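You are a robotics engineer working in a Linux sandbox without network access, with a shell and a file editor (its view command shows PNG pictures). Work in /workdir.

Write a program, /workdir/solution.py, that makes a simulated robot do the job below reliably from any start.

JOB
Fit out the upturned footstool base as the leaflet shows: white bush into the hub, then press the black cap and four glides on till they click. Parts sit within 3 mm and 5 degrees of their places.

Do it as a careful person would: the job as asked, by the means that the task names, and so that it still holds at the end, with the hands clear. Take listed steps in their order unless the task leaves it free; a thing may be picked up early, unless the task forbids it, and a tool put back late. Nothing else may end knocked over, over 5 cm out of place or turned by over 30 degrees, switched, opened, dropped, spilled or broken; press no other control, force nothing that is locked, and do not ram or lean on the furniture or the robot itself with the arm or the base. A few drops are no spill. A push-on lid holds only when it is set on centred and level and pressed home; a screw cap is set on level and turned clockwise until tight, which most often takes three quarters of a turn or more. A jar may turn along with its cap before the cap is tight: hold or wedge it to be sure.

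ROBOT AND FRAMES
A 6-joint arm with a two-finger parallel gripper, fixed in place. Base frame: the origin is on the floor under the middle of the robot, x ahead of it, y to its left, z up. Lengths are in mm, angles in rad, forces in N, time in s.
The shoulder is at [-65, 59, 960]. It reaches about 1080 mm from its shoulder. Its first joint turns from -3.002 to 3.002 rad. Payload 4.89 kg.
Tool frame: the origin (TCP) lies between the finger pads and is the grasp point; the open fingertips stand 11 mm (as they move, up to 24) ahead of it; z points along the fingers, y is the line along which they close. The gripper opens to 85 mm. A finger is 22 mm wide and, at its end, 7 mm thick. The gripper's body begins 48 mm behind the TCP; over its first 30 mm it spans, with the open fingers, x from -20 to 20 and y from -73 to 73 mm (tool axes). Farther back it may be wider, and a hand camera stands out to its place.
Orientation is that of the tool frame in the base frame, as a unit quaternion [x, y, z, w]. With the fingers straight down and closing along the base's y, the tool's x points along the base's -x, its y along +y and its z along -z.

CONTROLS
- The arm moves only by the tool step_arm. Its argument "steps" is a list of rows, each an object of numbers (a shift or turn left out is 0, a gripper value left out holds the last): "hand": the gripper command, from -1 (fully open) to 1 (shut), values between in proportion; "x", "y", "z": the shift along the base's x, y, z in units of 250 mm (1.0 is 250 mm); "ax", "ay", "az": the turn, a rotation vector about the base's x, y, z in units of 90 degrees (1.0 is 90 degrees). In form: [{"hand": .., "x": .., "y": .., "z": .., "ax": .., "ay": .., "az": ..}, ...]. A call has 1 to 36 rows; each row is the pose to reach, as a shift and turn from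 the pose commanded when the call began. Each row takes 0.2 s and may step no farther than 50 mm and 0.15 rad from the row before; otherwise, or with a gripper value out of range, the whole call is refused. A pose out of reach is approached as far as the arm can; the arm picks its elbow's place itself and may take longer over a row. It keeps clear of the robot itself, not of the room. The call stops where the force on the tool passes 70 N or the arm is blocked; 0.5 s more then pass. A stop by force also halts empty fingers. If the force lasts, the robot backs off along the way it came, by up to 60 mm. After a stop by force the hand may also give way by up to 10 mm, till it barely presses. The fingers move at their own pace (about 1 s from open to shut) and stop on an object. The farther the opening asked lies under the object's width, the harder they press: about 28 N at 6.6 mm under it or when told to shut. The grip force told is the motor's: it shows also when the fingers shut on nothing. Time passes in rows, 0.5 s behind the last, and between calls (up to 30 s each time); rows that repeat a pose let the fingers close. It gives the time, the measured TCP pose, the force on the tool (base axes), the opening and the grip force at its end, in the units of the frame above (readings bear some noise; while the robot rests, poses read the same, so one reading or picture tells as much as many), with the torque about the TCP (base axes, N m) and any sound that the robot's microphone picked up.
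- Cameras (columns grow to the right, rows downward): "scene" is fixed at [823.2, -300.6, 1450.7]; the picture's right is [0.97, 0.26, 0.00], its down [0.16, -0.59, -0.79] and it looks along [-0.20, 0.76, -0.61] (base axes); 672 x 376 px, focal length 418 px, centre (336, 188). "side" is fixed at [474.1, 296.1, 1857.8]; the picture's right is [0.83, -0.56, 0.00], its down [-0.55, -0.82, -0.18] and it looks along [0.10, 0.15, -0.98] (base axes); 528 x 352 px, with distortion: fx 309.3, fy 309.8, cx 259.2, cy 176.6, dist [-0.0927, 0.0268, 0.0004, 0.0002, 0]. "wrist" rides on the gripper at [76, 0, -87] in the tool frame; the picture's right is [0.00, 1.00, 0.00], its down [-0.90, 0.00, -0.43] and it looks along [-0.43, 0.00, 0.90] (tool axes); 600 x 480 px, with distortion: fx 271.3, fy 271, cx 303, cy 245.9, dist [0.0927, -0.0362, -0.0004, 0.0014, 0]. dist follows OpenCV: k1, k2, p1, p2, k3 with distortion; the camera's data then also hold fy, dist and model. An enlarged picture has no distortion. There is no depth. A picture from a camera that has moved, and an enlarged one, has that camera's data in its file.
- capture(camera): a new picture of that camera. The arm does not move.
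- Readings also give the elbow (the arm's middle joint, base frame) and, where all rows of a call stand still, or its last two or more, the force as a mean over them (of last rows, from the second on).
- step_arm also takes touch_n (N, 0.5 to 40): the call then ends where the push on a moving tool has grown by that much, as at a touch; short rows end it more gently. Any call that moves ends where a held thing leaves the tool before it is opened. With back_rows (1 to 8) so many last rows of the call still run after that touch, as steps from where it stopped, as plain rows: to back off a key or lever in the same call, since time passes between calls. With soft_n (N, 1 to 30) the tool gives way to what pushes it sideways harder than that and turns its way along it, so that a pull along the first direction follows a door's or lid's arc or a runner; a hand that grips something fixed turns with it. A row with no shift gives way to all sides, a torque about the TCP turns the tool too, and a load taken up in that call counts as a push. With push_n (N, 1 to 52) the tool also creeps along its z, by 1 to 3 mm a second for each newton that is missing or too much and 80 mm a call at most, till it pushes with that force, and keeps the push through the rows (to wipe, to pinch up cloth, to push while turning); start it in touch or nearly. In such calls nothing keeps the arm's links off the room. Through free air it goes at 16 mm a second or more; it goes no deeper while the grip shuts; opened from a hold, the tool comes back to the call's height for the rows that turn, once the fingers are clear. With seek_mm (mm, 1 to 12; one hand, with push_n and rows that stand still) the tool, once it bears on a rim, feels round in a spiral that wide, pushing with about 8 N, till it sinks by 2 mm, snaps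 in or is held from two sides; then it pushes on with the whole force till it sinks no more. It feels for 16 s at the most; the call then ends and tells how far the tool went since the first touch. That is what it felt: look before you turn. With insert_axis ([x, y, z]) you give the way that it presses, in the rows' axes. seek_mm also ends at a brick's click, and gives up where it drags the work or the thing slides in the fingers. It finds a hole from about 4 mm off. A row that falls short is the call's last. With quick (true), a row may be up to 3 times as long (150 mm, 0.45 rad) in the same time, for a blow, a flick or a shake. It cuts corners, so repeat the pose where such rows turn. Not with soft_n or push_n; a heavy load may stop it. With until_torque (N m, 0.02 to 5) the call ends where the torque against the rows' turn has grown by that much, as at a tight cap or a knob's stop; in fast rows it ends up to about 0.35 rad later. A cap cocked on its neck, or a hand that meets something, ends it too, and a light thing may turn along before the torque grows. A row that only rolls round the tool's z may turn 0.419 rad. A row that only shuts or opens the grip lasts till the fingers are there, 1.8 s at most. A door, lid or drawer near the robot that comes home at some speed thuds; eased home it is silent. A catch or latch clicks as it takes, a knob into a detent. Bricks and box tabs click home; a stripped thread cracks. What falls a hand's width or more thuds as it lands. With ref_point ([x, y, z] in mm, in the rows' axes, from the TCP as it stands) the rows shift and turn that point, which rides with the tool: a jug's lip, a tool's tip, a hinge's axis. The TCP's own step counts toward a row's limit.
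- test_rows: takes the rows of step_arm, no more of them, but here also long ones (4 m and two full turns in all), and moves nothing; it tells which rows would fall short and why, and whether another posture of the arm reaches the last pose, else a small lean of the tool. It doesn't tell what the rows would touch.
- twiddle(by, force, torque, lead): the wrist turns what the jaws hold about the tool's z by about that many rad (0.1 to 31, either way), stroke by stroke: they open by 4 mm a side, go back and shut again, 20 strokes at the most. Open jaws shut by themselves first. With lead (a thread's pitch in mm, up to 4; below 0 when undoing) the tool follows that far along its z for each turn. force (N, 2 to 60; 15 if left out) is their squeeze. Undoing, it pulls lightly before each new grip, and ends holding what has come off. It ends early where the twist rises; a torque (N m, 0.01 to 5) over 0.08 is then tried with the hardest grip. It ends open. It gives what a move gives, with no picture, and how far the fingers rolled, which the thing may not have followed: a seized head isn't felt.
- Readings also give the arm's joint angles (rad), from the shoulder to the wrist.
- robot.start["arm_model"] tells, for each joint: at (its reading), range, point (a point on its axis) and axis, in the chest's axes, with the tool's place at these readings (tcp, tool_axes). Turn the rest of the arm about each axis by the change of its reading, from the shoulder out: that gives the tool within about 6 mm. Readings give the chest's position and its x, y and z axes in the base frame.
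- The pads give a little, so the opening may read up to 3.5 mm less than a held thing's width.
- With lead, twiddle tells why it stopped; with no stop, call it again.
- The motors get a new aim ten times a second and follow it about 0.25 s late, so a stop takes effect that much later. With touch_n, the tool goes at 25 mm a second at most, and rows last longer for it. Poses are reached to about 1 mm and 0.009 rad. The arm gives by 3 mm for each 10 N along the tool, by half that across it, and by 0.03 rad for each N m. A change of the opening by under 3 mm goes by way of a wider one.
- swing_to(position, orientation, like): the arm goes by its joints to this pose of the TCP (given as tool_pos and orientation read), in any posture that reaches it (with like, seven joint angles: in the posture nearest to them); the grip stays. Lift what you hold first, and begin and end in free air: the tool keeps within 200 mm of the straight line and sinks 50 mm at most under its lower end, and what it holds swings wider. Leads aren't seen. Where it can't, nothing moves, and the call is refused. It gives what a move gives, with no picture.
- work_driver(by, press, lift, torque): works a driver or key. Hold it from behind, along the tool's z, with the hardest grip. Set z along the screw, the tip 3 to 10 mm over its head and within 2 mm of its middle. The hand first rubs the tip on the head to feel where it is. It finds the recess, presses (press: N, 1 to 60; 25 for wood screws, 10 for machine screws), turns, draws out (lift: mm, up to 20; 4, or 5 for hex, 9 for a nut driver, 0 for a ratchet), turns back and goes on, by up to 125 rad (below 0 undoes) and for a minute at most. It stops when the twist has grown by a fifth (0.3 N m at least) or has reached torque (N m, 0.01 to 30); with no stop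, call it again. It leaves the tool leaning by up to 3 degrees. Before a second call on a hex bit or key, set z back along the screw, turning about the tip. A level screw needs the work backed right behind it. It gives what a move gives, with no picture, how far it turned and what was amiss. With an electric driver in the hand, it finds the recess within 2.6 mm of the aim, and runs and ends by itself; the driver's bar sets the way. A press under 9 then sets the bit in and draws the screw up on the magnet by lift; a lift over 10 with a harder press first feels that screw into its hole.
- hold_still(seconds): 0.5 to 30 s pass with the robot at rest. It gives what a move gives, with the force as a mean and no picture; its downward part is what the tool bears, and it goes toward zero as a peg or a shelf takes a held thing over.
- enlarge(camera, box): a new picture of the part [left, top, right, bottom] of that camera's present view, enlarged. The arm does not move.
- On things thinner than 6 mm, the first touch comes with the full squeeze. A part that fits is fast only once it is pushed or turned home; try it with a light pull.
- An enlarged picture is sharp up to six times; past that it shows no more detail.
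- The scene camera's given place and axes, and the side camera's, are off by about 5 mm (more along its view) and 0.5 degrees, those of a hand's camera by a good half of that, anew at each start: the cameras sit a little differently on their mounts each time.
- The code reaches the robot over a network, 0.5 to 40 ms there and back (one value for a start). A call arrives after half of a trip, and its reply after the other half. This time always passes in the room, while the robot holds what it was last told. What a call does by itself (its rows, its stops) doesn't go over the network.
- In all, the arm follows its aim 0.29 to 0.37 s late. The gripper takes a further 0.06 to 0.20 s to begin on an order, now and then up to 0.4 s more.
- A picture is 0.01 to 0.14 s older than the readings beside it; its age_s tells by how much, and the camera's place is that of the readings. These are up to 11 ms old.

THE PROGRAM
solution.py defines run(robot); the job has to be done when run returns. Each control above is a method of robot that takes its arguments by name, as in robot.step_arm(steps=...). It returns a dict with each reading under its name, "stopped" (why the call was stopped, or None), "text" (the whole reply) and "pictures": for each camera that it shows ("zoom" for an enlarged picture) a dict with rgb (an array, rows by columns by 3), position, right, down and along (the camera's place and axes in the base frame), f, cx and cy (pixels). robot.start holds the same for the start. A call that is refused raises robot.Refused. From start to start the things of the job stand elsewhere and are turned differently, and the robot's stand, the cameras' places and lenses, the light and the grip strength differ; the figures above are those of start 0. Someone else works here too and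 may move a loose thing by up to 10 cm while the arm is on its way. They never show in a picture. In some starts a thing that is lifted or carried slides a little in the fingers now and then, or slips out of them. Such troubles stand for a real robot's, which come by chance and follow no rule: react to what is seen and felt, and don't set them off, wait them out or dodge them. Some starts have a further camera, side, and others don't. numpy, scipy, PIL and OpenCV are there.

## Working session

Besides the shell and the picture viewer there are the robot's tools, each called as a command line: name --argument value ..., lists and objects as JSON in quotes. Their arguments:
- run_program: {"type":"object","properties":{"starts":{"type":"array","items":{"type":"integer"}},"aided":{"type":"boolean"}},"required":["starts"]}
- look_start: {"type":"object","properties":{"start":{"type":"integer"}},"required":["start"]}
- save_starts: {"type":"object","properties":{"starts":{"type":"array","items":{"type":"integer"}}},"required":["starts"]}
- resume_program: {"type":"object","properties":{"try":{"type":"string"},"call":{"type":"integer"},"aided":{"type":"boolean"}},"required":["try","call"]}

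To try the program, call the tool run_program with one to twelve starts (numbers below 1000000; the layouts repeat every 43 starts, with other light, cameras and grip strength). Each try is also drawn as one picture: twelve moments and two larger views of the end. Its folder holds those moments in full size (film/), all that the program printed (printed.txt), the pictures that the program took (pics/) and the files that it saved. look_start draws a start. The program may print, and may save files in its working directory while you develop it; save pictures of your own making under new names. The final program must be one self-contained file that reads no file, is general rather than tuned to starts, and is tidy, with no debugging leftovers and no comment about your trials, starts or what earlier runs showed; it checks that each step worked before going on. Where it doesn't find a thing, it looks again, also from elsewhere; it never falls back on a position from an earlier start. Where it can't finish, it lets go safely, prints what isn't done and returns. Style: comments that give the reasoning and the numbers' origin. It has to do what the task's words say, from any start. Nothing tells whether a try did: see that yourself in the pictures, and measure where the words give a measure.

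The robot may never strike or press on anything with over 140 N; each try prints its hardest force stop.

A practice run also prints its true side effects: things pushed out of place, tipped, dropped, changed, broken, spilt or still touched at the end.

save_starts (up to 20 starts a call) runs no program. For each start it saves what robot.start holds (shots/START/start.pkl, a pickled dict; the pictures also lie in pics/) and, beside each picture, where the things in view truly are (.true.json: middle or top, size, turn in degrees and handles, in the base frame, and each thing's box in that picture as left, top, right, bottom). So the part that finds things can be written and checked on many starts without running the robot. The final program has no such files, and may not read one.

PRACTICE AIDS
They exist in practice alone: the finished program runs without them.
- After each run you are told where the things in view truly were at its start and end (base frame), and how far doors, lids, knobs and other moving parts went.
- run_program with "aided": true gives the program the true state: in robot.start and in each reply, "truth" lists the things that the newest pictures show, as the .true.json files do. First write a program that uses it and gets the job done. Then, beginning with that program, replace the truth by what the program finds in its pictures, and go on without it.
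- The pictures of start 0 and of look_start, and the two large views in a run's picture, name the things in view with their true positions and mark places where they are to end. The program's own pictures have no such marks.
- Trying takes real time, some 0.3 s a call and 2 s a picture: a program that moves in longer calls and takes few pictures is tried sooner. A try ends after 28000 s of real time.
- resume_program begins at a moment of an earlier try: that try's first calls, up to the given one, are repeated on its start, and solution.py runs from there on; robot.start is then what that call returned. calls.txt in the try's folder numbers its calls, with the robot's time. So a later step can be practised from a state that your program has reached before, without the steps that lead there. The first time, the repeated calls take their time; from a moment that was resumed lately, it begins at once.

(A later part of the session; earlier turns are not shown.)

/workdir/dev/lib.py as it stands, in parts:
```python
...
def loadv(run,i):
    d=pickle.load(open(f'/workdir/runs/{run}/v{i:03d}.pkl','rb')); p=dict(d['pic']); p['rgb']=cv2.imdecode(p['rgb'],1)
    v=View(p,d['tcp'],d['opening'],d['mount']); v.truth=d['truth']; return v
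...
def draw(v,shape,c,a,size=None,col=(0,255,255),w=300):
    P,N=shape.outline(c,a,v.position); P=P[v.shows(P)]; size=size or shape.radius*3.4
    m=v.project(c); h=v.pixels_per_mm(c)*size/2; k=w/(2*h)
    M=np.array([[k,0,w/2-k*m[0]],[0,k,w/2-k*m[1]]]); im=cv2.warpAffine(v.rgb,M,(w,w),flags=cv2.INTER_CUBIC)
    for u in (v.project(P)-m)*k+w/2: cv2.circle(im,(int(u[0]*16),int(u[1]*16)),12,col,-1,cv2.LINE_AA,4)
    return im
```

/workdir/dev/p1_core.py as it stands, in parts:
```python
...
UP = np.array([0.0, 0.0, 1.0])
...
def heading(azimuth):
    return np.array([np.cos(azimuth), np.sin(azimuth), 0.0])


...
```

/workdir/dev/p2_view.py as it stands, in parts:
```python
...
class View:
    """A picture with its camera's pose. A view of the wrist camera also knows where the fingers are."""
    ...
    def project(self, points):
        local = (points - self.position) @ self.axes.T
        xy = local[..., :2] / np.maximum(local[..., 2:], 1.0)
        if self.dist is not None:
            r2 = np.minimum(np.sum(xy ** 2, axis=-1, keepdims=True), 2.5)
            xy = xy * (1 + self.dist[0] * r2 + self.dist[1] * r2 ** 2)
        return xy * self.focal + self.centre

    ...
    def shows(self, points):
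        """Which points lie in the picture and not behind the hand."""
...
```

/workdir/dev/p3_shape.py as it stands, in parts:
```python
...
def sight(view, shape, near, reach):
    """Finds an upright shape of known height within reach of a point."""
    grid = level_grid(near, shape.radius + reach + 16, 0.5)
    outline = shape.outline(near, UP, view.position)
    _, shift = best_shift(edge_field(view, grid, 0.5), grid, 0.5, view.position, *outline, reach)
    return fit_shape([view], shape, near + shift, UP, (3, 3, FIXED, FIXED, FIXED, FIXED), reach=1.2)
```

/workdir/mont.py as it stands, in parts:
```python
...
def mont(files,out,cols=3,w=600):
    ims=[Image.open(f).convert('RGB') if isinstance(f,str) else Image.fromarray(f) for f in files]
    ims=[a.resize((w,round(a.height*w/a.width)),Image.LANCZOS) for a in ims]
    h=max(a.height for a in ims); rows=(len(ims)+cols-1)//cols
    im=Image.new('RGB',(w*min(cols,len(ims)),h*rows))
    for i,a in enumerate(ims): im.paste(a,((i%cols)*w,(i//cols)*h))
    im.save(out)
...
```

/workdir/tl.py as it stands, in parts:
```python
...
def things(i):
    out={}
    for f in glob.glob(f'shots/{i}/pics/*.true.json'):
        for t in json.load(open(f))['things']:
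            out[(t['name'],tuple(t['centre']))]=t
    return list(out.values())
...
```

```bash
cd /workdir; cat dev/p3_shape.py dev/p4_things.py
```

```text
# ------------------------------------------------------------------------------------------------ shapes and their fit

class Shape:
    """A solid of revolution. Its profile runs anticlockwise through corners (radius, height along the axis, sharp).

    A sharp corner shows as an edge from any side; a rounded one only where it bounds the silhouette.
    """

    def __init__(self, profile, spacing=1.5):
        corners = np.array(profile, float)
        r, h = corners[:, 0], corners[:, 1]
        self.radius, self.low, self.high = r.max(), h.min(), h.max()
        sides = np.roll(corners[:, :2], -1, axis=0) - corners[:, :2]
        normals = unit(sides[:, ::-1] * [1, -1])
        rims, walls, skin = [], [], []
        for k in range(len(corners)):
            for phi in np.linspace(0, 2 * np.pi, int(2 * np.pi * r[k] / spacing), endpoint=False):
                rims.append((r[k], h[k], phi, corners[k, 2], *normals[k - 1], *normals[k]))
            count = int(np.linalg.norm(sides[k]) / spacing)
            for t in (np.arange(count) + 0.5) / max(count, 1):
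                at = corners[k, :2] + t * sides[k]
                if at[0] > 0:
                    skin += [(*at, phi, *normals[k]) for phi in np.arange(12) * np.pi / 6]
                    if normals[k, 0] > 0.3:
                        walls.append((*at, *normals[k], *unit(sides[k])))
        self.rims, self.walls, self.skin = np.array(rims).T, np.array(walls).reshape(-1, 6).T, np.array(skin).T
        # The section as a bitmap of 0.1 mm cells, shrunk a little so that a ray may graze the surface.
        section = np.zeros((int((self.high - self.low) * 10) + 9, int(self.radius * 10) + 9), np.uint8)
        cv2.fillPoly(section, [np.round(np.column_stack([r, h - self.low + 0.4]) * 10).astype(np.int32)], 1)
        self.section = cv2.erode(section, np.ones((3, 3), np.uint8)).astype(bool)

    def _unhidden(self, points, eye):
        steps = np.array([0.7, 1.5, 3, 5, 7, 9.5, 12, 15, 18, 22, 26, 31])[:, None, None]
        x, y, z = np.moveaxis(points + steps * unit(eye - points), -1, 0)
        row = np.clip((z - self.low + 0.4) * 10 + 0.5, 0, self.section.shape[0] - 1).astype(int)
        column = np.minimum(np.hypot(x, y) * 10 + 0.5, self.section.shape[1] - 1).astype(int)
        return ~self.section[row, column].any(axis=0)

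    def outline(self, centre, axis, camera):
        """Points on the edges seen from camera, and for each the direction across the edge and the line of sight."""
        frame = frame_about(axis)
        eye = (camera - centre) @ frame
        r, h, phi, sharp, r0, h0, r1, h1 = self.rims
        cos, sin = np.cos(phi), np.sin(phi)
        out, up = eye[0] * cos + eye[1] * sin - r, eye[2] - h
        faces = (r0 * out + h0 * up > 0).astype(int) + (r1 * out + h1 * up > 0)      # how many face the camera
        keep = (faces == 1) | ((faces == 2) & (sharp > 0))
        points = [np.column_stack([r * cos, r * sin, h])[keep]]
        tangents = [np.column_stack([-sin, cos, 0 * h])[keep]]
        # A wall shows two straight lines, where the line of sight grazes it.
        r, h, nr, nh, tr, th = self.walls
        reach = (r - nh * (eye[2] - h) / nr) / max(np.hypot(eye[0], eye[1]), 1e-6)
        keep = np.abs(reach) < 1
        for sign in (-1, 1):
            phi = np.arctan2(eye[1], eye[0]) + sign * np.arccos(np.clip(reach, -1, 1))
            cos, sin = np.cos(phi), np.sin(phi)
            points.append(np.column_stack([r * cos, r * sin, h])[keep])
            tangents.append(np.column_stack([tr * cos, tr * sin, th])[keep])
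        points, tangents = np.concatenate(points), np.concatenate(tangents)
        keep = self._unhidden(points, eye)
        points, tangents = points[keep], tangents[keep]
        return centre + points @ frame.T, unit(np.cross(points - eye, tangents)) @ frame.T

    def surface(self, centre, axis, camera):
        """Points on the faces seen from camera."""
        frame = frame_about(axis)
        eye = (camera - centre) @ frame
        r, h, phi, nr, nh = self.skin
        points = np.column_stack([r * np.cos(phi), r * np.sin(phi), h])
        normals = np.column_stack([nr * np.cos(phi), nr * np.sin(phi), nh])
        keep = (np.sum(normals * unit(eye - points), axis=1) > 0.3) & self._unhidden(points, eye)
        return centre + points[keep] @ frame.T

    def drop(self, axis):
        """How far the shape reaches below its centre."""
        return np.max(self.rims[0] * np.hypot(axis[0], axis[1]) - self.rims[1] * axis[2])


def edge_field(view, grid, step):
    """The picture's edges on a level grid, as complex numbers: twice the gradient's angle, with a length up to 1.

    Doubling the angle makes light-to-dark and dark-to-light alike, and lets unrelated edges cancel in a sum.
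    """
    colours = cv2.GaussianBlur(view.colours(grid), (0, 0), 0.7)
    dy, dx = np.gradient(colours, axis=(0, 1))
    field = np.mean((dx + 1j * dy) ** 2, axis=-1)
    seen = np.kron(view.shows(grid[::2, ::2]), np.ones((2, 2), bool))[:len(grid), :len(grid)]
    noise = np.median(np.abs(field[seen])) if seen.any() else 1.0
    return (seen * field / (np.abs(field) + 8 * noise + step ** 2)).astype(np.complex64)


def best_shift(field, grid, step, camera, points, normals, reach):
    """Slides an outline over an edge field by up to reach. Returns the summed agreement and the best shift."""
    plane = grid[0, 0, 2]
    on_plane = camera + (points - camera) * ((plane - camera[2]) / (points[:, 2] - camera[2]))[:, None]
    cells = int(reach / step)
    column, row = np.clip(np.round((on_plane - grid[0, 0])[:, :2] / step).astype(int), cells, len(grid) - cells - 1).T
    windows = np.lib.stride_tricks.sliding_window_view(field, (2 * cells + 1,) * 2)[row - cells, column - cells]
    phase = np.exp(-2j * np.arctan2(normals[:, 1], normals[:, 0])).astype(np.complex64)
    agreement = np.einsum("k,kij->ij", phase, windows).real
    i, j = np.unravel_index(np.argmax(agreement), agreement.shape)
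    return agreement[i, j], np.array([j - cells, i - cells, 0]) * step


def measure_edges(view, points, normals, reach):
    """For the points of an outline that the view shows: how far off, along its normal, the picture's edge lies."""
    seen = view.shows(points)
    points, normals = points[seen], normals[seen]
    if len(points) == 0:
        return points, normals, np.zeros(0), np.zeros(0, bool)
    step = 0.5 / view.pixels_per_mm(points[0])
    count = int(reach / step) + 5
    ticks = np.arange(-count, count + 1) * step
    colours = view.colours(points[:, None] + ticks[:, None] * normals[:, None])
    slope = np.linalg.norm(colours[:, 4:] - colours[:, :-4], axis=-1)
    before, here, after = slope[:, :-2], slope[:, 1:-1], slope[:, 2:]
    ticks = ticks[3:-3]
    peak = (here >= before) & (here > after) & (here > max(3.0, 2.5 * np.percentile(slope, 30)))
    best = np.argmax(peak * np.sqrt(here) * np.exp(-0.8 * (ticks / reach) ** 2), axis=1)
    pick = np.arange(len(points)), best
    between = 0.5 * (before[pick] - after[pick]) / np.minimum(before[pick] - 2 * here[pick] + after[pick], -1e-6)
    return points, normals, ticks[best] + np.clip(between, -1, 1) * step, peak[pick]


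def robust_step(jacobian, offsets, reach, spread):
    """A least-squares step that discounts far edges. spread is how far each unknown may be expected to move."""
    step = np.zeros(len(spread))
    for _ in range(4):
        weights = 1 / (1 + ((offsets - jacobian @ step) / (0.3 * reach)) ** 2)
        weighted = jacobian.T * weights
        step = np.linalg.solve(weighted @ jacobian + np.diag((reach / np.array(spread)) ** 2), weighted @ offsets)
    return step


def edge_hits(view, shape, centre, axis):
    """How many points of the outline lie on an edge of the picture, and how many should."""
    tolerance = 0.2 + 0.5 / view.pixels_per_mm(centre)
    points, normals = shape.outline(centre, axis, view.position)
    _, _, offsets, found = measure_edges(view, points, normals, tolerance)
    return np.sum(found & (np.abs(offsets) < tolerance)), max(len(found), 0.4 * len(points), 1)


class Fit(namedtuple("Fit", "centre axis hits count")):
    """A fitted pose, with how much of its outline was found."""

    @property
    def share(self):
        return self.hits / self.count

    @property
    def merit(self):
        """A pose that explains many edges beats one that explains a few of them as well."""
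        return self.hits - 0.5 * self.count


def fit_shape(views, shape, centre, axis, spread=(3, 3, 3, 0.2, 0.2, 0.2), frame=np.eye(3), reach=2.5):
    """Pulls a shape's pose onto the edges in the views. spread holds shifts and turns in the axes of frame."""
    finest = 0.3 + 0.8 / views[0].pixels_per_mm(centre)
    for reach in np.geomspace(reach, finest, 8):
        rows, offsets = [], []
        for view in views:
            points, normals, offset, found = measure_edges(view, *shape.outline(centre, axis, view.position), reach)
            rows.append(np.hstack([normals @ frame, np.cross(points - centre, normals) @ frame])[found])
            offsets.append(offset[found])
        step = robust_step(np.concatenate(rows), np.concatenate(offsets), reach, spread)
        centre, axis = centre + frame @ step[:3], turn(frame @ step[3:]) @ axis
    return Fit(centre, axis, *np.sum([edge_hits(view, shape, centre, axis) for view in views], axis=0))


FIXED = 1e-4      # the spread of an unknown that is not to move


def sight(view, shape, near, reach):
    """Finds an upright shape of known height within reach of a point."""
    grid = level_grid(near, shape.radius + reach + 16, 0.5)
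    outline = shape.outline(near, UP, view.position)
    _, shift = best_shift(edge_field(view, grid, 0.5), grid, 0.5, view.position, *outline, reach)
    return fit_shape([view], shape, near + shift, UP, (3, 3, FIXED, FIXED, FIXED, FIXED), reach=1.2)


# ----------------------------------------------------------------------------------------------------- the job's things

# A kind of part. Its axis points up when it is fitted, and heights count from its centre.
#   band: the heights between which the fingers hold it     seat: the height of the face that comes to rest
#   side_tilts: how it can lie on its side                  brightness: its range against what lies around it
#   lead: how far it is on its seat's post or in its socket when it is home
Kind = namedtuple("Kind", "name shape band seat side_tilts brightness lead")

BUSH = Kind("white bush", Shape([(10.3, -11.2, 1), (11.1, -12, 1), (13.6, -12, 1), (14.4, -11.2, 1), (14.4, 4, 1),
                                 (19.2, 4, 1), (20, 4.8, 1), (20, 11.2, 1), (19.2, 12, 1), (11.1, 12, 1),
                                 (10.3, 11.2, 1)]),
            (4.8, 11.2), 4.0, (69,), (1.15, 9.0), 32.0)
CAP = Kind("black cap", Shape([(0, 1, 0), (10.2, 1, 0), (10.2, -6.2, 0), (11, -7, 1), (15.4, -7, 0), (16, -6.4, 0),
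                               (16, 5, 0), (15.4, 6.4, 0), (14, 7, 0), (0, 7, 0)]),
           (-6.4, 5.0), -7.0, (90,), (0.0, 0.8), 8.0)
GLIDE = Kind("glide", Shape([(0, -11, 0), (4.5, -11, 1), (6, -9.3, 0), (6, 0, 1), (12.5, 0, 1), (11.8, 9.3, 0),
                             (11.3, 10.5, 1), (10.2, 11, 0), (0, 11, 0)]),
             (0.0, 9.3), 0.0, (57, 95), (0.7, 2.0), 11.0)
KINDS = (BUSH, CAP, GLIDE)

# The seats, with heights from their top faces. The hub has its steel post in the middle.
SOCKET = Shape([(0, -13, 0), (12.5, -13, 0), (12.5, -0.9, 0), (11.6, 0, 1), (7.2, 0, 1), (6.3, -0.9, 1),
                (6.3, -12, 0), (0, -12, 0)], spacing=1.0)
HUB = Shape([(0, -17, 0), (25.5, -17, 0), (25.5, -0.8, 0), (24.7, 0, 1), (15.2, 0, 1), (14.6, -0.6, 0),
             (14.6, -16, 0), (10, -16, 0), (10, 14, 0), (8, 16, 1), (0, 16, 0)])
POST = Shape([(0, 0, 0), (10, 0, 0), (10, 14, 0), (8, 16, 1), (0, 16, 0)], spacing=0.8)

# The base and the board under it; heights from the board's top.
RING_RADIUS, TUBE_RADIUS, RING_HEIGHT = 137.5, 11.0, 84.0
SOCKET_HEIGHT, HUB_HEIGHT = 96.5, 75.0
BOARD_HALF, BOARD_THICKNESS = np.array([310.0, 170.0]), 11.0

Part = namedtuple("Part", "kind centre axis")


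def likely_axes(kind, any_way):
    """The axes of a part that stands, lies upside down or on its side, or is tipped over the board's edge."""
    axes = [UP, -UP]
    for tilt in np.radians((*kind.side_tilts, 30, *((15, 43, 78, 110, 130, 155) if any_way else ()))):
        count = int(24 * np.sin(tilt))
        axes += [leaning(tilt, azimuth) for azimuth in np.arange(count) * 2 * np.pi / count]
    return np.array(axes)


def scan(view, shape, axes, near, reach, step):
    """Slides each pose's outline around a point of one view. Returns their merits, agreements and best centres."""
    grid = level_grid(near, shape.radius * 1.6 + reach + 2, step)
    field = edge_field(view, grid, step)
    totals, counts, centres = [], [], []
    for axis in axes:
        points, normals = shape.outline(near, axis, view.position)
        total, shift = best_shift(field, grid, step, view.position, points, normals, reach)
        totals.append(total)
        counts.append(len(points))
        centres.append(near + shift)
    totals, counts = np.array(totals), np.array(counts)
    return totals - 0.2 * counts, totals / counts, np.array(centres)


def leaders(merits, axes, count):
    """The indices of the best poses, leaving out those that are close to a better one."""
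    chosen = []
    for k in np.argsort(-merits):
        if len(chosen) < count and all(axes[k] @ axes[other] < np.cos(0.4) for other in chosen):
            chosen.append(k)
    return chosen


def chroma(rgb):
    """Log colour ratios: (green against red and blue, red against blue)."""
    r, g, b = np.moveaxis(np.log(np.asarray(rgb) + 10.0), -1, 0)
    return np.stack([g - (r + b) / 2, r - b], axis=-1)


def untinted(rgb, grey):
    """Whether colours are the bench's grey or the bush's warm white, not the mat's green, brown or wood."""
    green, red = np.moveaxis(chroma(rgb) - grey, -1, 0)
    return (green < 0.075) & (green > -0.06 + 0.4 * np.maximum(red, 0)) & (np.abs(red) < 0.22)


def colour_fits(view, kind, pose, grey):
    """Whether the thing in this pose has the kind's colour."""
    points = kind.shape.surface(pose.centre, pose.axis, view.position)
    around = pose.centre + np.array([heading(a) * r for a in np.arange(24) * np.pi / 12 for r in (32, 42)])
    points, around = points[view.shows(points)], around[view.shows(around)]
    if len(points) < 8 or len(around) < 8:
        return False
    colours = view.colours(points)
    # The lit faces tell the colour; sides and bores are in shade.
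    ratio = np.percentile(colours.mean(axis=1), 80) / np.median(view.colours(around).mean(axis=1))
    return kind.brightness[0] < ratio < kind.brightness[1] and untinted(colours, grey).mean() > 0.6


def round_spots(view, centre, half, grey):
    """The points of a level square that have an untinted patch with edges all around it."""
    grid = level_grid(centre, half, 1.0)
    field = edge_field(view, grid, 1.0)
    # Whichever way a part lies, most of its outline runs round its centre, 9 to 21 mm out. A straight edge
    # touches such a ring on one side only, so the four sides are scored apart and the best one is left out.
    offset = level_grid(np.zeros(3), 24, 1.0)[1:, 1:]
    distance, bearing = np.linalg.norm(offset, axis=-1), np.arctan2(offset[..., 1], offset[..., 0])
    roundness = np.zeros(field.shape)
    for radius in (11.5, 15.5, 19.0):
        sides = []
        for side in np.arange(4) * np.pi / 2:
            arc = np.exp(-0.5 * ((distance - radius) / 2.0) ** 2) * (np.cos(bearing - side) > np.sqrt(0.5))
            sides.append(cv2.filter2D(field.real, -1, arc * np.cos(2 * bearing) / arc.sum())
                         + cv2.filter2D(field.imag, -1, arc * np.sin(2 * bearing) / arc.sum()))
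        roundness = np.maximum(roundness, np.sort(sides, axis=0)[:3].mean(axis=0))
    roundness *= ndimage.uniform_filter(untinted(view.colours(grid), grey).astype(float), 25) > 0.3
    return grid[(roundness == ndimage.maximum_filter(roundness, 21)) & (roundness > 0.08)]


def identify(view, near, grey):
    """The part that one view shows at a spot, as (fit, kind), or None."""
    found = []
    for kind in KINDS:
        axes = likely_axes(kind, False)
        merits, agreements, centres = scan(view, kind.shape, axes, near, 10, 0.8)
        for k in leaders(merits, axes, 4):
            if agreements[k] > 0.25 and colour_fits(view, kind, Part(kind, centres[k], axes[k]), grey):
                fit = fit_shape([view], kind.shape, centres[k], axes[k], (3, 3, FIXED, 0.2, 0.2, 0.2))
                if fit.share > 0.45:
                    found.append((fit, kind))
    return max(found, key=lambda entry: entry[0].merit, default=None)
```

```bash
cd /workdir; cat dev/dbg.py dev/collect.py dev/lib.py dev/t1.py dev/t2.py mont.py tl.py
```

```text
import pickle as _pk, time as _tm
_LOG=[]
_F=open('dbg.txt','w')
def dbg(*a):
    _F.write(' '.join(str(np.round(x,2).tolist()) if isinstance(x,(np.ndarray,float,np.floating)) else str(x) for x in a)+'\n'); _F.flush()
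_ov=Eye._view
def _nv(self,reply,key):
    v=_ov(self,reply,key); p=dict(reply['pictures'][key]); p['rgb']=cv2.imencode('.png',p['rgb'])[1]
    _pk.dump(dict(pic=p,tcp=self.arm.p,opening=self.arm.width,mount=self.mount.copy(),truth=reply.get('truth')),open('v%03d.pkl'%len(_LOG),'wb'))
    v.no=len(_LOG); _LOG.append(0); return v
Eye._view=_nv

def greenness(rgb):
    rgb = rgb + 8.0
    return np.log(rgb[..., 1] ** 2 / (rgb[..., 0] * rgb[..., 2])) / 2

def run(robot):
    arm=Arm(robot); eye=Eye(arm)
    v=View(robot.start['pictures']['scene'])
    G=level_grid([0,0,750],1300,5.)
    m=(greenness(v.colours(G))>0.1)&v.shows(G)
    lab,n=ndimage.label(ndimage.binary_opening(m,iterations=2)); big=np.argmax(np.bincount(lab.ravel())[1:])+1
    c=G[ndimage.binary_opening(m,iterations=2)].mean(0); out=unit((c-arm.root)*[1,1,0])
    dbg('rough',c)
    arm.move(c-out*60+UP*420,attitude(-out)); dbg(arm.reply['joint angles'],arm.roll(arm.p,arm.R),arm.slack(arm.p,arm.R),arm.reply['stopped'])
    eye.whole()
    T=arm.robot.capture(camera='scene')['truth']
    B=[t for l in (T,arm.reply['truth'],robot.capture(camera='wrist')['truth']) for t in l if t['name'].startswith('footstool')]
    dbg(B)
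    b=[t for t in B if t['name']=='footstool base'][0]; c=np.array(b['centre']); c[2]=751; u=heading(np.radians(b['yaw'])); w=np.cross(UP,u)
    for s in (-1,1):
        P=c+u*s*270
        R=attitude(-w); p=P+UP*330-w*60
        while arm.slack(p,R)<15: p=p-10*unit((p-arm.root)*[1,1,0])
        arm.move(p,R); dbg(arm.reply['joint angles'],arm.roll(arm.p,arm.R),arm.slack(arm.p,arm.R),arm.reply['stopped'])
        eye.close(P-w*95,280);eye.close(P+w*95,280)
import sys,glob,pickle,os
os.environ.setdefault('OMP_NUM_THREADS','1'); os.environ.setdefault('OPENBLAS_NUM_THREADS','1')
sys.path.insert(0,'/workdir')
from mont import mont
for f in sorted(glob.glob('/workdir/dev/p[0-9]_*.py')): exec(compile(open(f).read(),f,'exec'))
np.set_printoptions(suppress=True,precision=2,linewidth=170)
def loadv(run,i):
    d=pickle.load(open(f'/workdir/runs/{run}/v{i:03d}.pkl','rb')); p=dict(d['pic']); p['rgb']=cv2.imdecode(p['rgb'],1)
    v=View(p,d['tcp'],d['opening'],d['mount']); v.truth=d['truth']; return v
def start(i): return pickle.load(open(f'/workdir/shots/{i}/start.pkl','rb'))
def draw(v,shape,c,a,size=None,col=(0,255,255),w=300):
    P,N=shape.outline(c,a,v.position); P=P[v.shows(P)]; size=size or shape.radius*3.4
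    m=v.project(c); h=v.pixels_per_mm(c)*size/2; k=w/(2*h)
    M=np.array([[k,0,w/2-k*m[0]],[0,k,w/2-k*m[1]]]); im=cv2.warpAffine(v.rgb,M,(w,w),flags=cv2.INTER_CUBIC)
    for u in (v.project(P)-m)*k+w/2: cv2.circle(im,(int(u[0]*16),int(u[1]*16)),12,col,-1,cv2.LINE_AA,4)
    return im
from lib import *
import time
from tl import things
os.chdir('/workdir')
for s in map(int,sys.argv[1:]):
    T=eval(open(f'runs/008_start{s}/dbg.txt').read().split('\n')[2])
    b=[t for t in T if t['name']=='footstool base'][0]; c=np.array(b['centre']); c[2]=751; u=heading(np.radians(b['yaw'])); w=np.cross(UP,u)
    v=loadv(f'008_start{s}',0); P=np.array([c+u*a+w*bb for a in (-450,-400,-350,350,400,450) for bb in range(-150,150,20)]); grey=np.median(chroma(v.colours(P[v.shows(P)])),axis=0)
    gs=np.median(chroma(v.colours(c+np.array([u*a+w*-140 for a in range(-250,250,10)]))),axis=0)-grey; bs=np.median(chroma(v.colours(c+np.array([u*a+w*-50 for a in range(-25,25,5)]))),axis=0)-grey
    tr=[t for t in things(s) if 'footstool' not in t['name']]; F=[]; ns=0; t0=time.time()
    for i,(a,bb) in enumerate(((-1,-1),(-1,1),(1,-1),(1,1))):
        v=loadv(f'008_start{s}',i+1)
        S=[q for q in round_spots(v,c+u*a*270+w*bb*95+UP*8,200,grey) if abs((q-c)@w)<200]; ns+=len(S)
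        F+=[(e[0].share,Part(e[1],e[0].centre,e[0].axis)) for e in [identify(v,q,grey) for q in S] if e]
    F.sort(key=lambda e:-e[0]); good={}; bad=[]
    for sc,p in F:
        d=[np.linalg.norm((p.centre-t['centre'])[:2]) for t in tr]; k=np.argmin(d)
        if d[k]<15 and p.kind.name.split()[-1] in tr[k]['name']: good.setdefault(k,f"{p.kind.name[-5:]} {sc:.2f} {np.degrees(angle_between(p.axis,UP)):.0f}/{tr[k]['tilt']}")
        else: bad.append(f"{p.kind.name[-5:]} {sc:.2f} ({(p.centre-c)@u:.0f},{(p.centre-c)@w:.0f}) d{d[k]:.0f}")
    print(s,f'{time.time()-t0:.0f}s',ns,len(good),list(good.values()),'\n    BAD',len(bad),bad[:5])
from lib import *
from tl import things
os.chdir('/workdir'); ims=[]
for s in (1,6,8,13,20,28,33,42):
    T=eval(open(f'runs/008_start{s}/dbg.txt').read().split('\n')[2])
    b=[t for t in T if t['name']=='footstool base'][0]; c=np.array(b['centre']); c[2]=751; u=heading(np.radians(b['yaw'])); w=np.cross(UP,u)
    v=loadv(f'008_start{s}',0); P=np.array([c+u*a+w*bb for a in (-450,-400,-350,350,400,450) for bb in range(-150,150,20)]); grey=np.median(chroma(v.colours(P[v.shows(P)])),axis=0)
    for t in things(s):
        if 'footstool' in t['name'] or ('glide' in t['name'] and t['tilt']==0): continue
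        P=np.array(t['centre']); v=loadv(f'008_start{s}',1+2*int((P-c)@u>0)+int((P-c)@w>0)); k=[k for k in KINDS if k.name.split()[-1] in t['name']][0]
        sc,p=scan(v,k,P,10,1.,.4)[0]; ims.append(draw(v,k.shape,p.centre,p.axis,80,w=200))
        S=k.shape.surface(p.centre,p.axis,v.position); col=v.colours(S); ar=p.centre + np.array([heading(a) * r for a in np.arange(24) * np.pi / 12 for r in (32, 42)])
        print(s,k.name[-5:],'%.2f'%sc,grey,np.median(col,0),np.median(chroma(col),0)-grey,'%.2f'%(np.median(col.mean(1))/np.median(v.colours(ar).mean(1))))
mont(ims,'pics/a.png',8,200)
import sys
from PIL import Image
def mont(files,out,cols=3,w=600):
    ims=[Image.open(f).convert('RGB') if isinstance(f,str) else Image.fromarray(f) for f in files]
    ims=[a.resize((w,round(a.height*w/a.width)),Image.LANCZOS) for a in ims]
    h=max(a.height for a in ims); rows=(len(ims)+cols-1)//cols
    im=Image.new('RGB',(w*min(cols,len(ims)),h*rows))
    for i,a in enumerate(ims): im.paste(a,((i%cols)*w,(i//cols)*h))
    im.save(out)
if __name__=='__main__':
    mont(sys.argv[4:],sys.argv[1],int(sys.argv[2]),int(sys.argv[3]))
import pickle, json, numpy as np, glob, sys
def things(i):
    out={}
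    for f in glob.glob(f'shots/{i}/pics/*.true.json'):
        for t in json.load(open(f))['things']:
            out[(t['name'],tuple(t['centre']))]=t
    return list(out.values())
if __name__=='__main__':
  for i in range(60):
    d=pickle.load(open(f'shots/{i}/start.pkl','rb'))
    T=things(i)
    s=f"{i} n={sum('footstool' not in t['name'] for t in T)} {'side' in d['pictures']} "
    for t in T:
        if t['name']=='footstool base': s+=f"base{t['centre']} yaw {t['yaw']} "
        if t['name']=='footstool job board': s+=f"board yaw {t['yaw']} "
    for t in T:
        if 'footstool' not in t['name'] and t['tilt']>0: s+=f" | {t['name'].split()[-1]} z{t['centre'][2]} tilt {t['tilt']}"
    print(s)
```

View /workdir/start0/pics/000_scene.png

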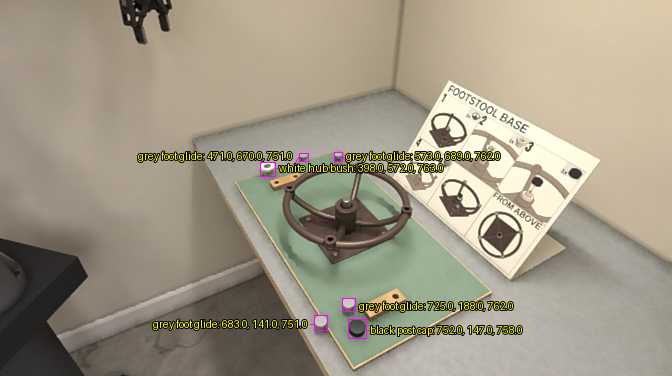

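```bash
cd /workdir/dev; cat > /tmp/a.py <<'E'
import sys; sys.path.insert(0,'/workdir/dev')
from lib import *
ims=[loadv('008_start6',i).rgb for i in range(5)]+[loadv('008_start28',0).rgb]
mont(ims,'/workdir/pics/a.png',3,600)
for s in (0,1,17,8,9,28):
    L=pickle.load(open(f'/workdir/runs/005_start{s}/log.pkl','rb'))
    print(s,[(l[0],l[3]['rgb'].shape,round(l[3]['f'])) for l in L])
E
python3 /tmp/a.py; cat /workdir/shots/28/pics/000_scene.true.json | head -c 2500
```

```text
0 [('base', (479, 600, 3), 446), ('hub', (479, 600, 3), 1625), ('s0', (479, 600, 3), 1653), ('s1', (479, 600, 3), 1653), ('base', (479, 600, 3), 443), ('hub', (479, 600, 3), 1625), ('s0', (479, 600, 3), 1651), ('s1', (479, 600, 3), 1651), ('base', (479, 600, 3), 447), ('hub', (479, 600, 3), 1625), ('s0', (479, 600, 3), 1645), ('s1', (479, 600, 3), 1643), ('base', (479, 600, 3), 441), ('hub', (479, 600, 3), 1625), ('s0', (479, 600, 3), 1640), ('s1', (479, 600, 3), 1667), ('base', (479, 600, 3), 449), ('hub', (479, 600, 3), 1625), ('s0', (479, 600, 3), 1662), ('s1', (479, 600, 3), 1640), ('base', (479, 600, 3), 437), ('hub', (479, 600, 3), 1625), ('s0', (479, 600, 3), 1651), ('s1', (479, 600, 3), 1638), ('base', (479, 600, 3), 439), ('hub', (479, 600, 3), 1625), ('s0', (479, 600, 3), 1651), ('s1', (479, 600, 3), 1638)]
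1 [('grey foot glide', (479, 600, 3), 1625), ('grey foot glide', (479, 600, 3), 1625), ('grey foot glide', (479, 600, 3), 1625), ('grey foot glide', (479, 600, 3), 1625)]
17 [('grey foot glide', (479, 600, 3), 1625), ('grey foot glide', (479, 600, 3), 1625), ('grey foot glide', (479, 600, 3), 1625), ('grey foot glide', (479, 600, 3), 1625)]
8 [('grey foot glide', (479, 600, 3), 1625), ('grey foot glide', (479, 600, 3), 1625), ('grey foot glide', (479, 600, 3), 1625), ('grey foot glide', (479, 600, 3), 1625)]
9 [('white hub bush', (479, 600, 3), 1627), ('white hub bush', (479, 600, 3), 1625), ('white hub bush', (479, 600, 3), 1625), ('white hub bush', (479, 600, 3), 1625)]
28 [('white hub bush', (479, 600, 3), 1625), ('white hub bush', (479, 600, 3), 1625), ('white hub bush', (479, 600, 3), 1625), ('white hub bush', (479, 600, 3), 1625), ('black post cap', (479, 600, 3), 1650), ('black post cap', (479, 600, 3), 1625), ('black post cap', (479, 600, 3), 1625), ('black post cap', (479, 600, 3), 1625)]
{"time_s": 0.0, "things": [{"name": "white hub bush", "centre": [422.0, 683.0, 752.0], "size": [40.0, 40.0, 24.0], "yaw": 89.0, "tilt": 180, "foot_top_z": [740.0, 764.0], "box": [254, 140, 271, 157]}, {"name": "black post cap", "centre": [921.0, 215.0, 754.0], "size": [32.0, 32.0, 14.0], "yaw": 163.0, "tilt": 31, "foot_top_z": [737.0, 771.0], "box": [511, 321, 530, 340]}, {"name": "grey foot glide", "centre": [570.0, 665.0, 762.0], "size": [25.0, 25.0, 22.0], "yaw": 101.0, "tilt": 0, "foot_top_z": [751.0, 773.0], "box": [319, 142, 329, 153]}, {"name": "grey foot glide", "centre": [337.0, 506.0, 762.0], "size": [25.0, 25.0, 22.0], "yaw": 75.0, "tilt": 0, "foot_top_z": [751.0, 773.0], "box": [210, 200, 222, 212]}, {"name": "grey foot glide", "centre": [846.0, 327.0, 762.0], "size":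 [25.0, 25.0, 22.0], "yaw": 120.0, "tilt": 0, "foot_top_z": [751.0, 773.0], "box": [463, 267, 476, 280]}, {"name": "grey foot glide", "centre": [907.0, 301.0, 762.0], "size": [25.0, 25.0, 22.0], "yaw": 51.0, "tilt": 0, "foot_top_z": [751.0, 773.0], "box": [497, 278, 512, 292]}, {"name": "footstool base", "centre": [629.0, 375.0, 799.0], "size": [297.0, 297.0, 97.0], "yaw": -45.0, "tilt": 0, "foot_top_z": [751.0, 848.0], "box": [277, 172, 437, 315]}]}
```

View /workdir/pics/a.png

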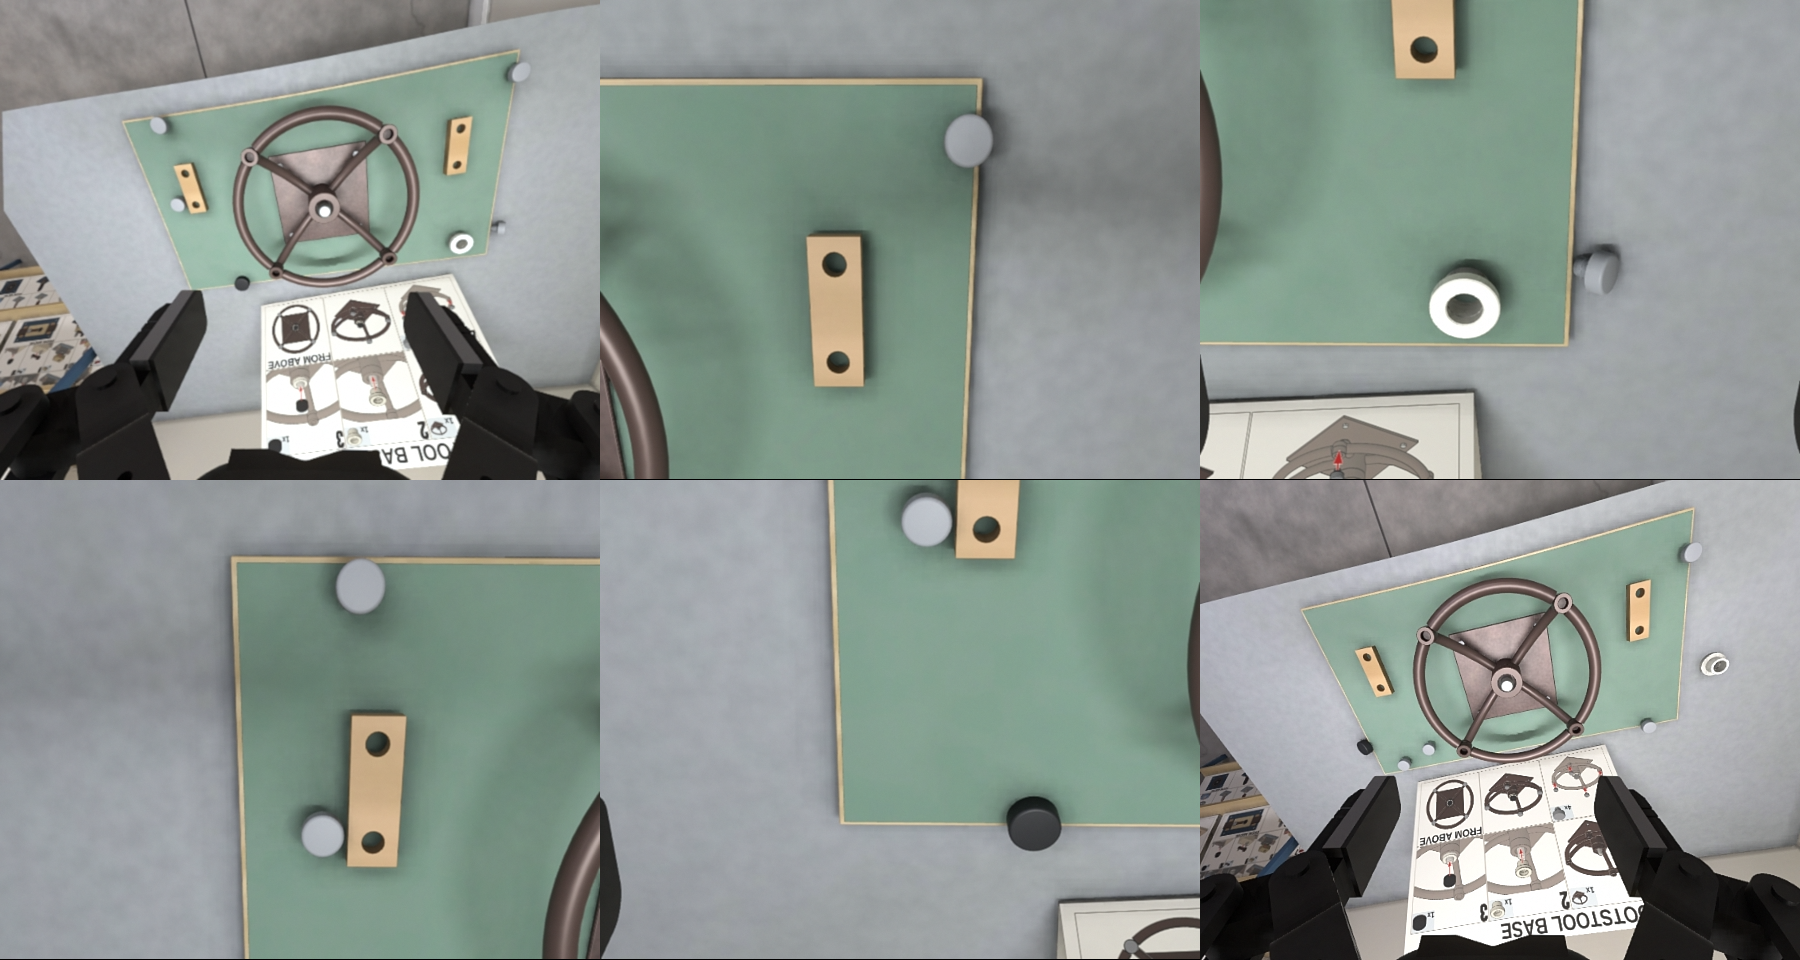

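```bash
cd /workdir/dev; grep -h "footstool base" ../shots/0/pics/000_scene.true.json | python3 -c "
import sys,json
for t in json.loads(sys.stdin.read())['things']: print(t)"; cat > /tmp/a.py <<'E'
import sys; sys.path.insert(0,'/workdir/dev')
from lib import *
L=pickle.load(open(f'/workdir/runs/005_start0/log.pkl','rb'))
ims=[l[3]['rgb'] for l in L if l[0] in('hub','s0')]
mont(ims[:12],'/workdir/pics/a.png',4,450)
for l in L[::4]: print(l[1],l[2][:,2],l[2][:,0], l[3]['position'], l[3].keys())
E
python3 /tmp/a.py
```

```text
[ 682.1  430.5 1020.2] [-0.29 -0.29 -0.91] [-0.64 -0.65  0.41] [ 657.7  407.2 1130.3] dict_keys(['position', 'right', 'down', 'along', 'f', 'cx', 'cy', 'age_s', 'rgb'])
[ 626.5  373.3 1012.4] [-0. -0. -1.] [-0.71 -0.71  0.  ] [ 572.9  319.8 1098.6] dict_keys(['position', 'right', 'down', 'along', 'f', 'cx', 'cy', 'age_s', 'rgb'])
[568.9 314.1 966.9] [ 0.34  0.34 -0.88] [-0.62 -0.62 -0.48] [ 492.4  237.8 1006.6] dict_keys(['position', 'right', 'down', 'along', 'f', 'cx', 'cy', 'age_s', 'rgb'])
[ 691.1  364.6 1010.8] [-0.  0. -1.] [ 0.49 -0.87 -0.  ] [ 728.9  298.2 1096.9] dict_keys(['position', 'right', 'down', 'along', 'f', 'cx', 'cy', 'age_s', 'rgb'])
[ 619.   436.3 1016.6] [ 0.  0. -1.] [-0.87  0.49  0.  ] [ 552.4  473.9 1103.2] dict_keys(['position', 'right', 'down', 'along', 'f', 'cx', 'cy', 'age_s', 'rgb'])
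[ 708.   422.3 1012.4] [-0.  0. -1.] [0.88 0.47 0.  ] [ 775.8  458.3 1098.8] dict_keys(['position', 'right', 'down', 'along', 'f', 'cx', 'cy', 'age_s', 'rgb'])
[ 708.1  421.4 1013.2] [-0.    0.01 -1.  ] [0.89 0.46 0.  ] [ 775.9  456.4 1100.2] dict_keys(['position', 'right', 'down', 'along', 'f', 'cx', 'cy', 'age_s', 'rgb'])Traceback (most recent call last):
  File "<string>", line 3, in <module>
    for t in json.loads(sys.stdin.read())['things']: print(t)
             ~~~~~~~~~~^^^^^^^^^^^^^^^^^^
    return _default_decoder.decode(s)
           ~~~~~~~~~~~~~~~~~~~~~~~^^^
    obj, end = self.raw_decode(s, idx=_w(s, 0).end())
               ~~~~~~~~~~~~~~~^^^^^^^^^^^^^^^^^^^^^^^
    raise JSONDecodeError("Expecting value", s, err.value) from None
json.decoder.JSONDecodeError: Expecting value: line 1 column 1 (char 0)
```

View /workdir/pics/a.png

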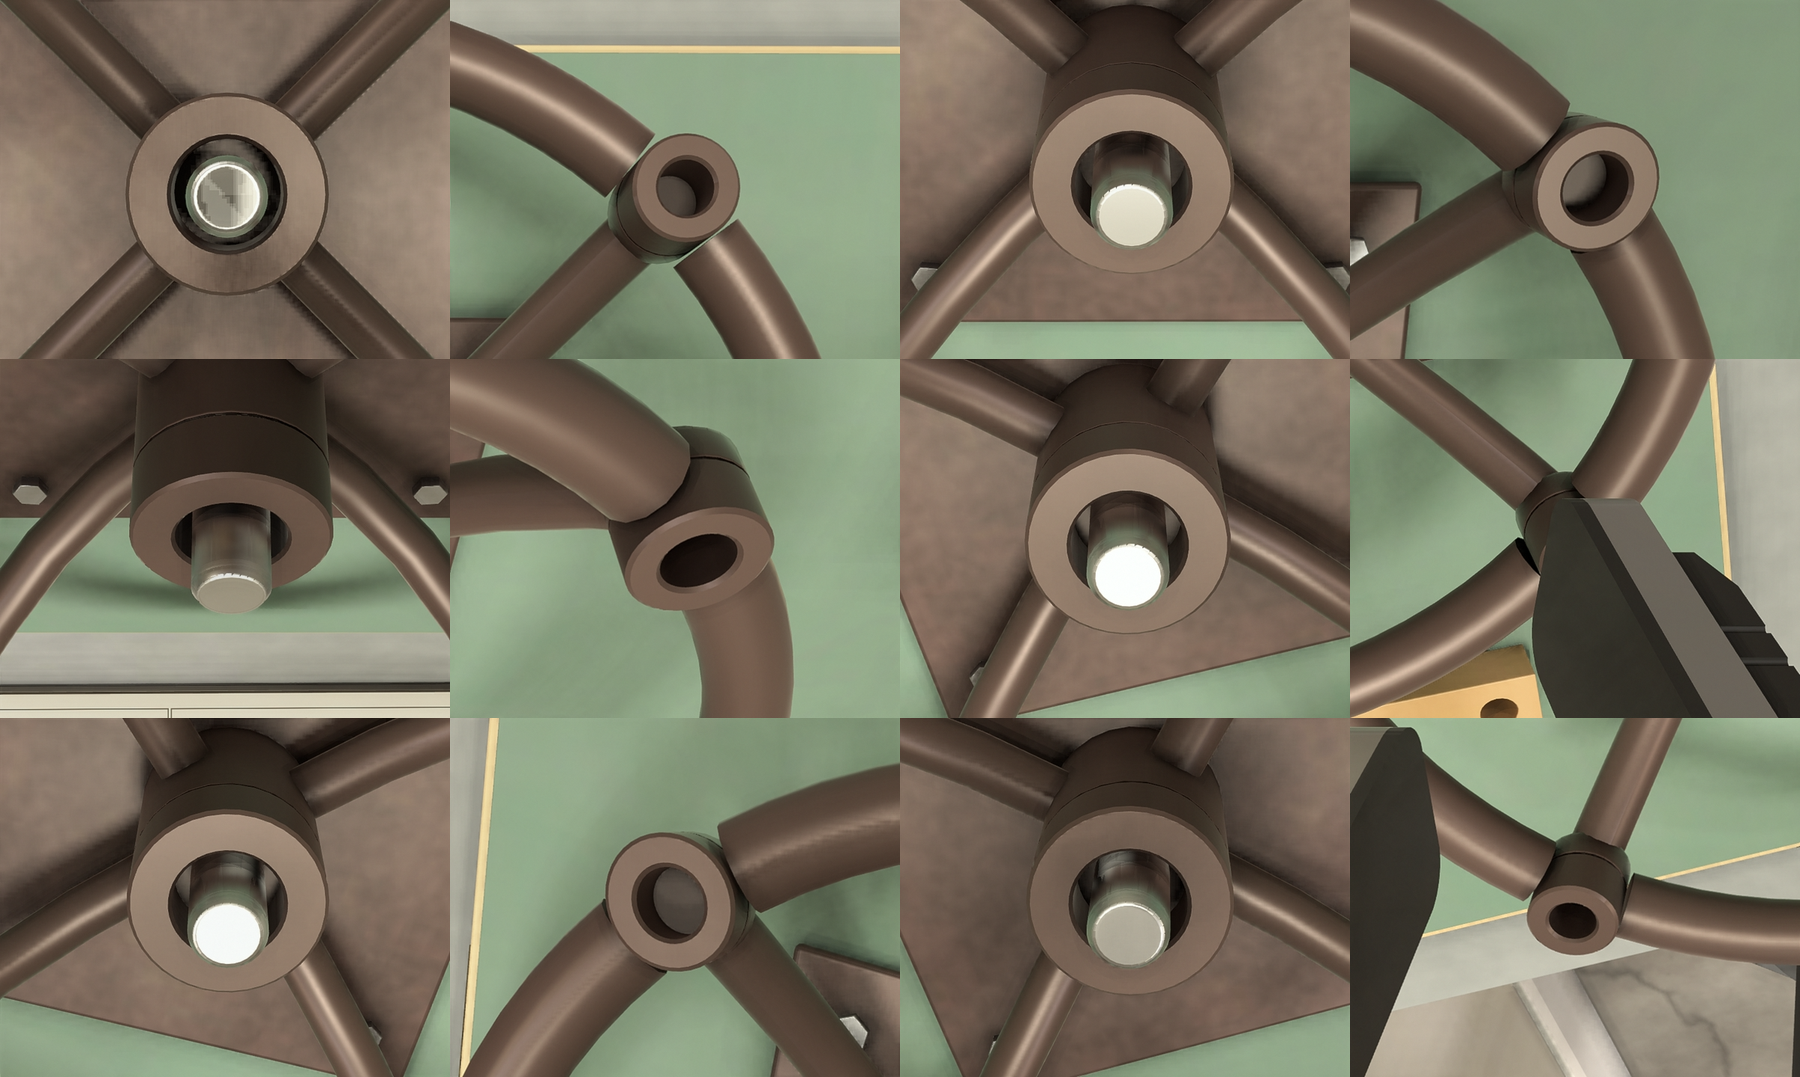

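```bash
cd /workdir/dev; cat > /tmp/a.py <<'E'
import sys; sys.path.insert(0,'/workdir/dev')
from lib import *
from tl import things
os.chdir('/workdir')
b=[t for t in things(0) if t['name']=='footstool base']; print(b[0])
c=np.array(b[0]['centre']); c[2]=751; yaw=np.radians(b[0]['yaw'])
L=pickle.load(open(f'/workdir/runs/005_start0/log.pkl','rb'))
ims=[]
for l in L:
    if l[0]=='base': continue
    v=View(l[3],l[1],85.)
    cands=[(HUB,c+UP*HUB_HEIGHT)]+[(SOCKET,c+UP*SOCKET_HEIGHT+heading(yaw+np.pi/4+k*np.pi/2)*RING_RADIUS) for k in range(4)]
    sh,p=min(cands,key=lambda e:np.linalg.norm(v.project(e[1])-v.size/2))
    if not v.shows(p[None])[0]: continue
    f=sight(v,sh,p,15)
    print(l[0],p,f.centre-p,round(f.share,2),f.count)
    ims.append(draw(v,sh,f.centre,UP,w=360,size=sh.radius*3))
mont(ims[:15],'/workdir/pics/a.png',5,360)
E
python3 /tmp/a.py
```

```text
Traceback (most recent call last):
  File "/tmp/a.py", line 5, in <module>
    b=[t for t in things(0) if t['name']=='footstool base']; print(b[0])
                                                                   ~^^^
IndexError: list index out of range
```

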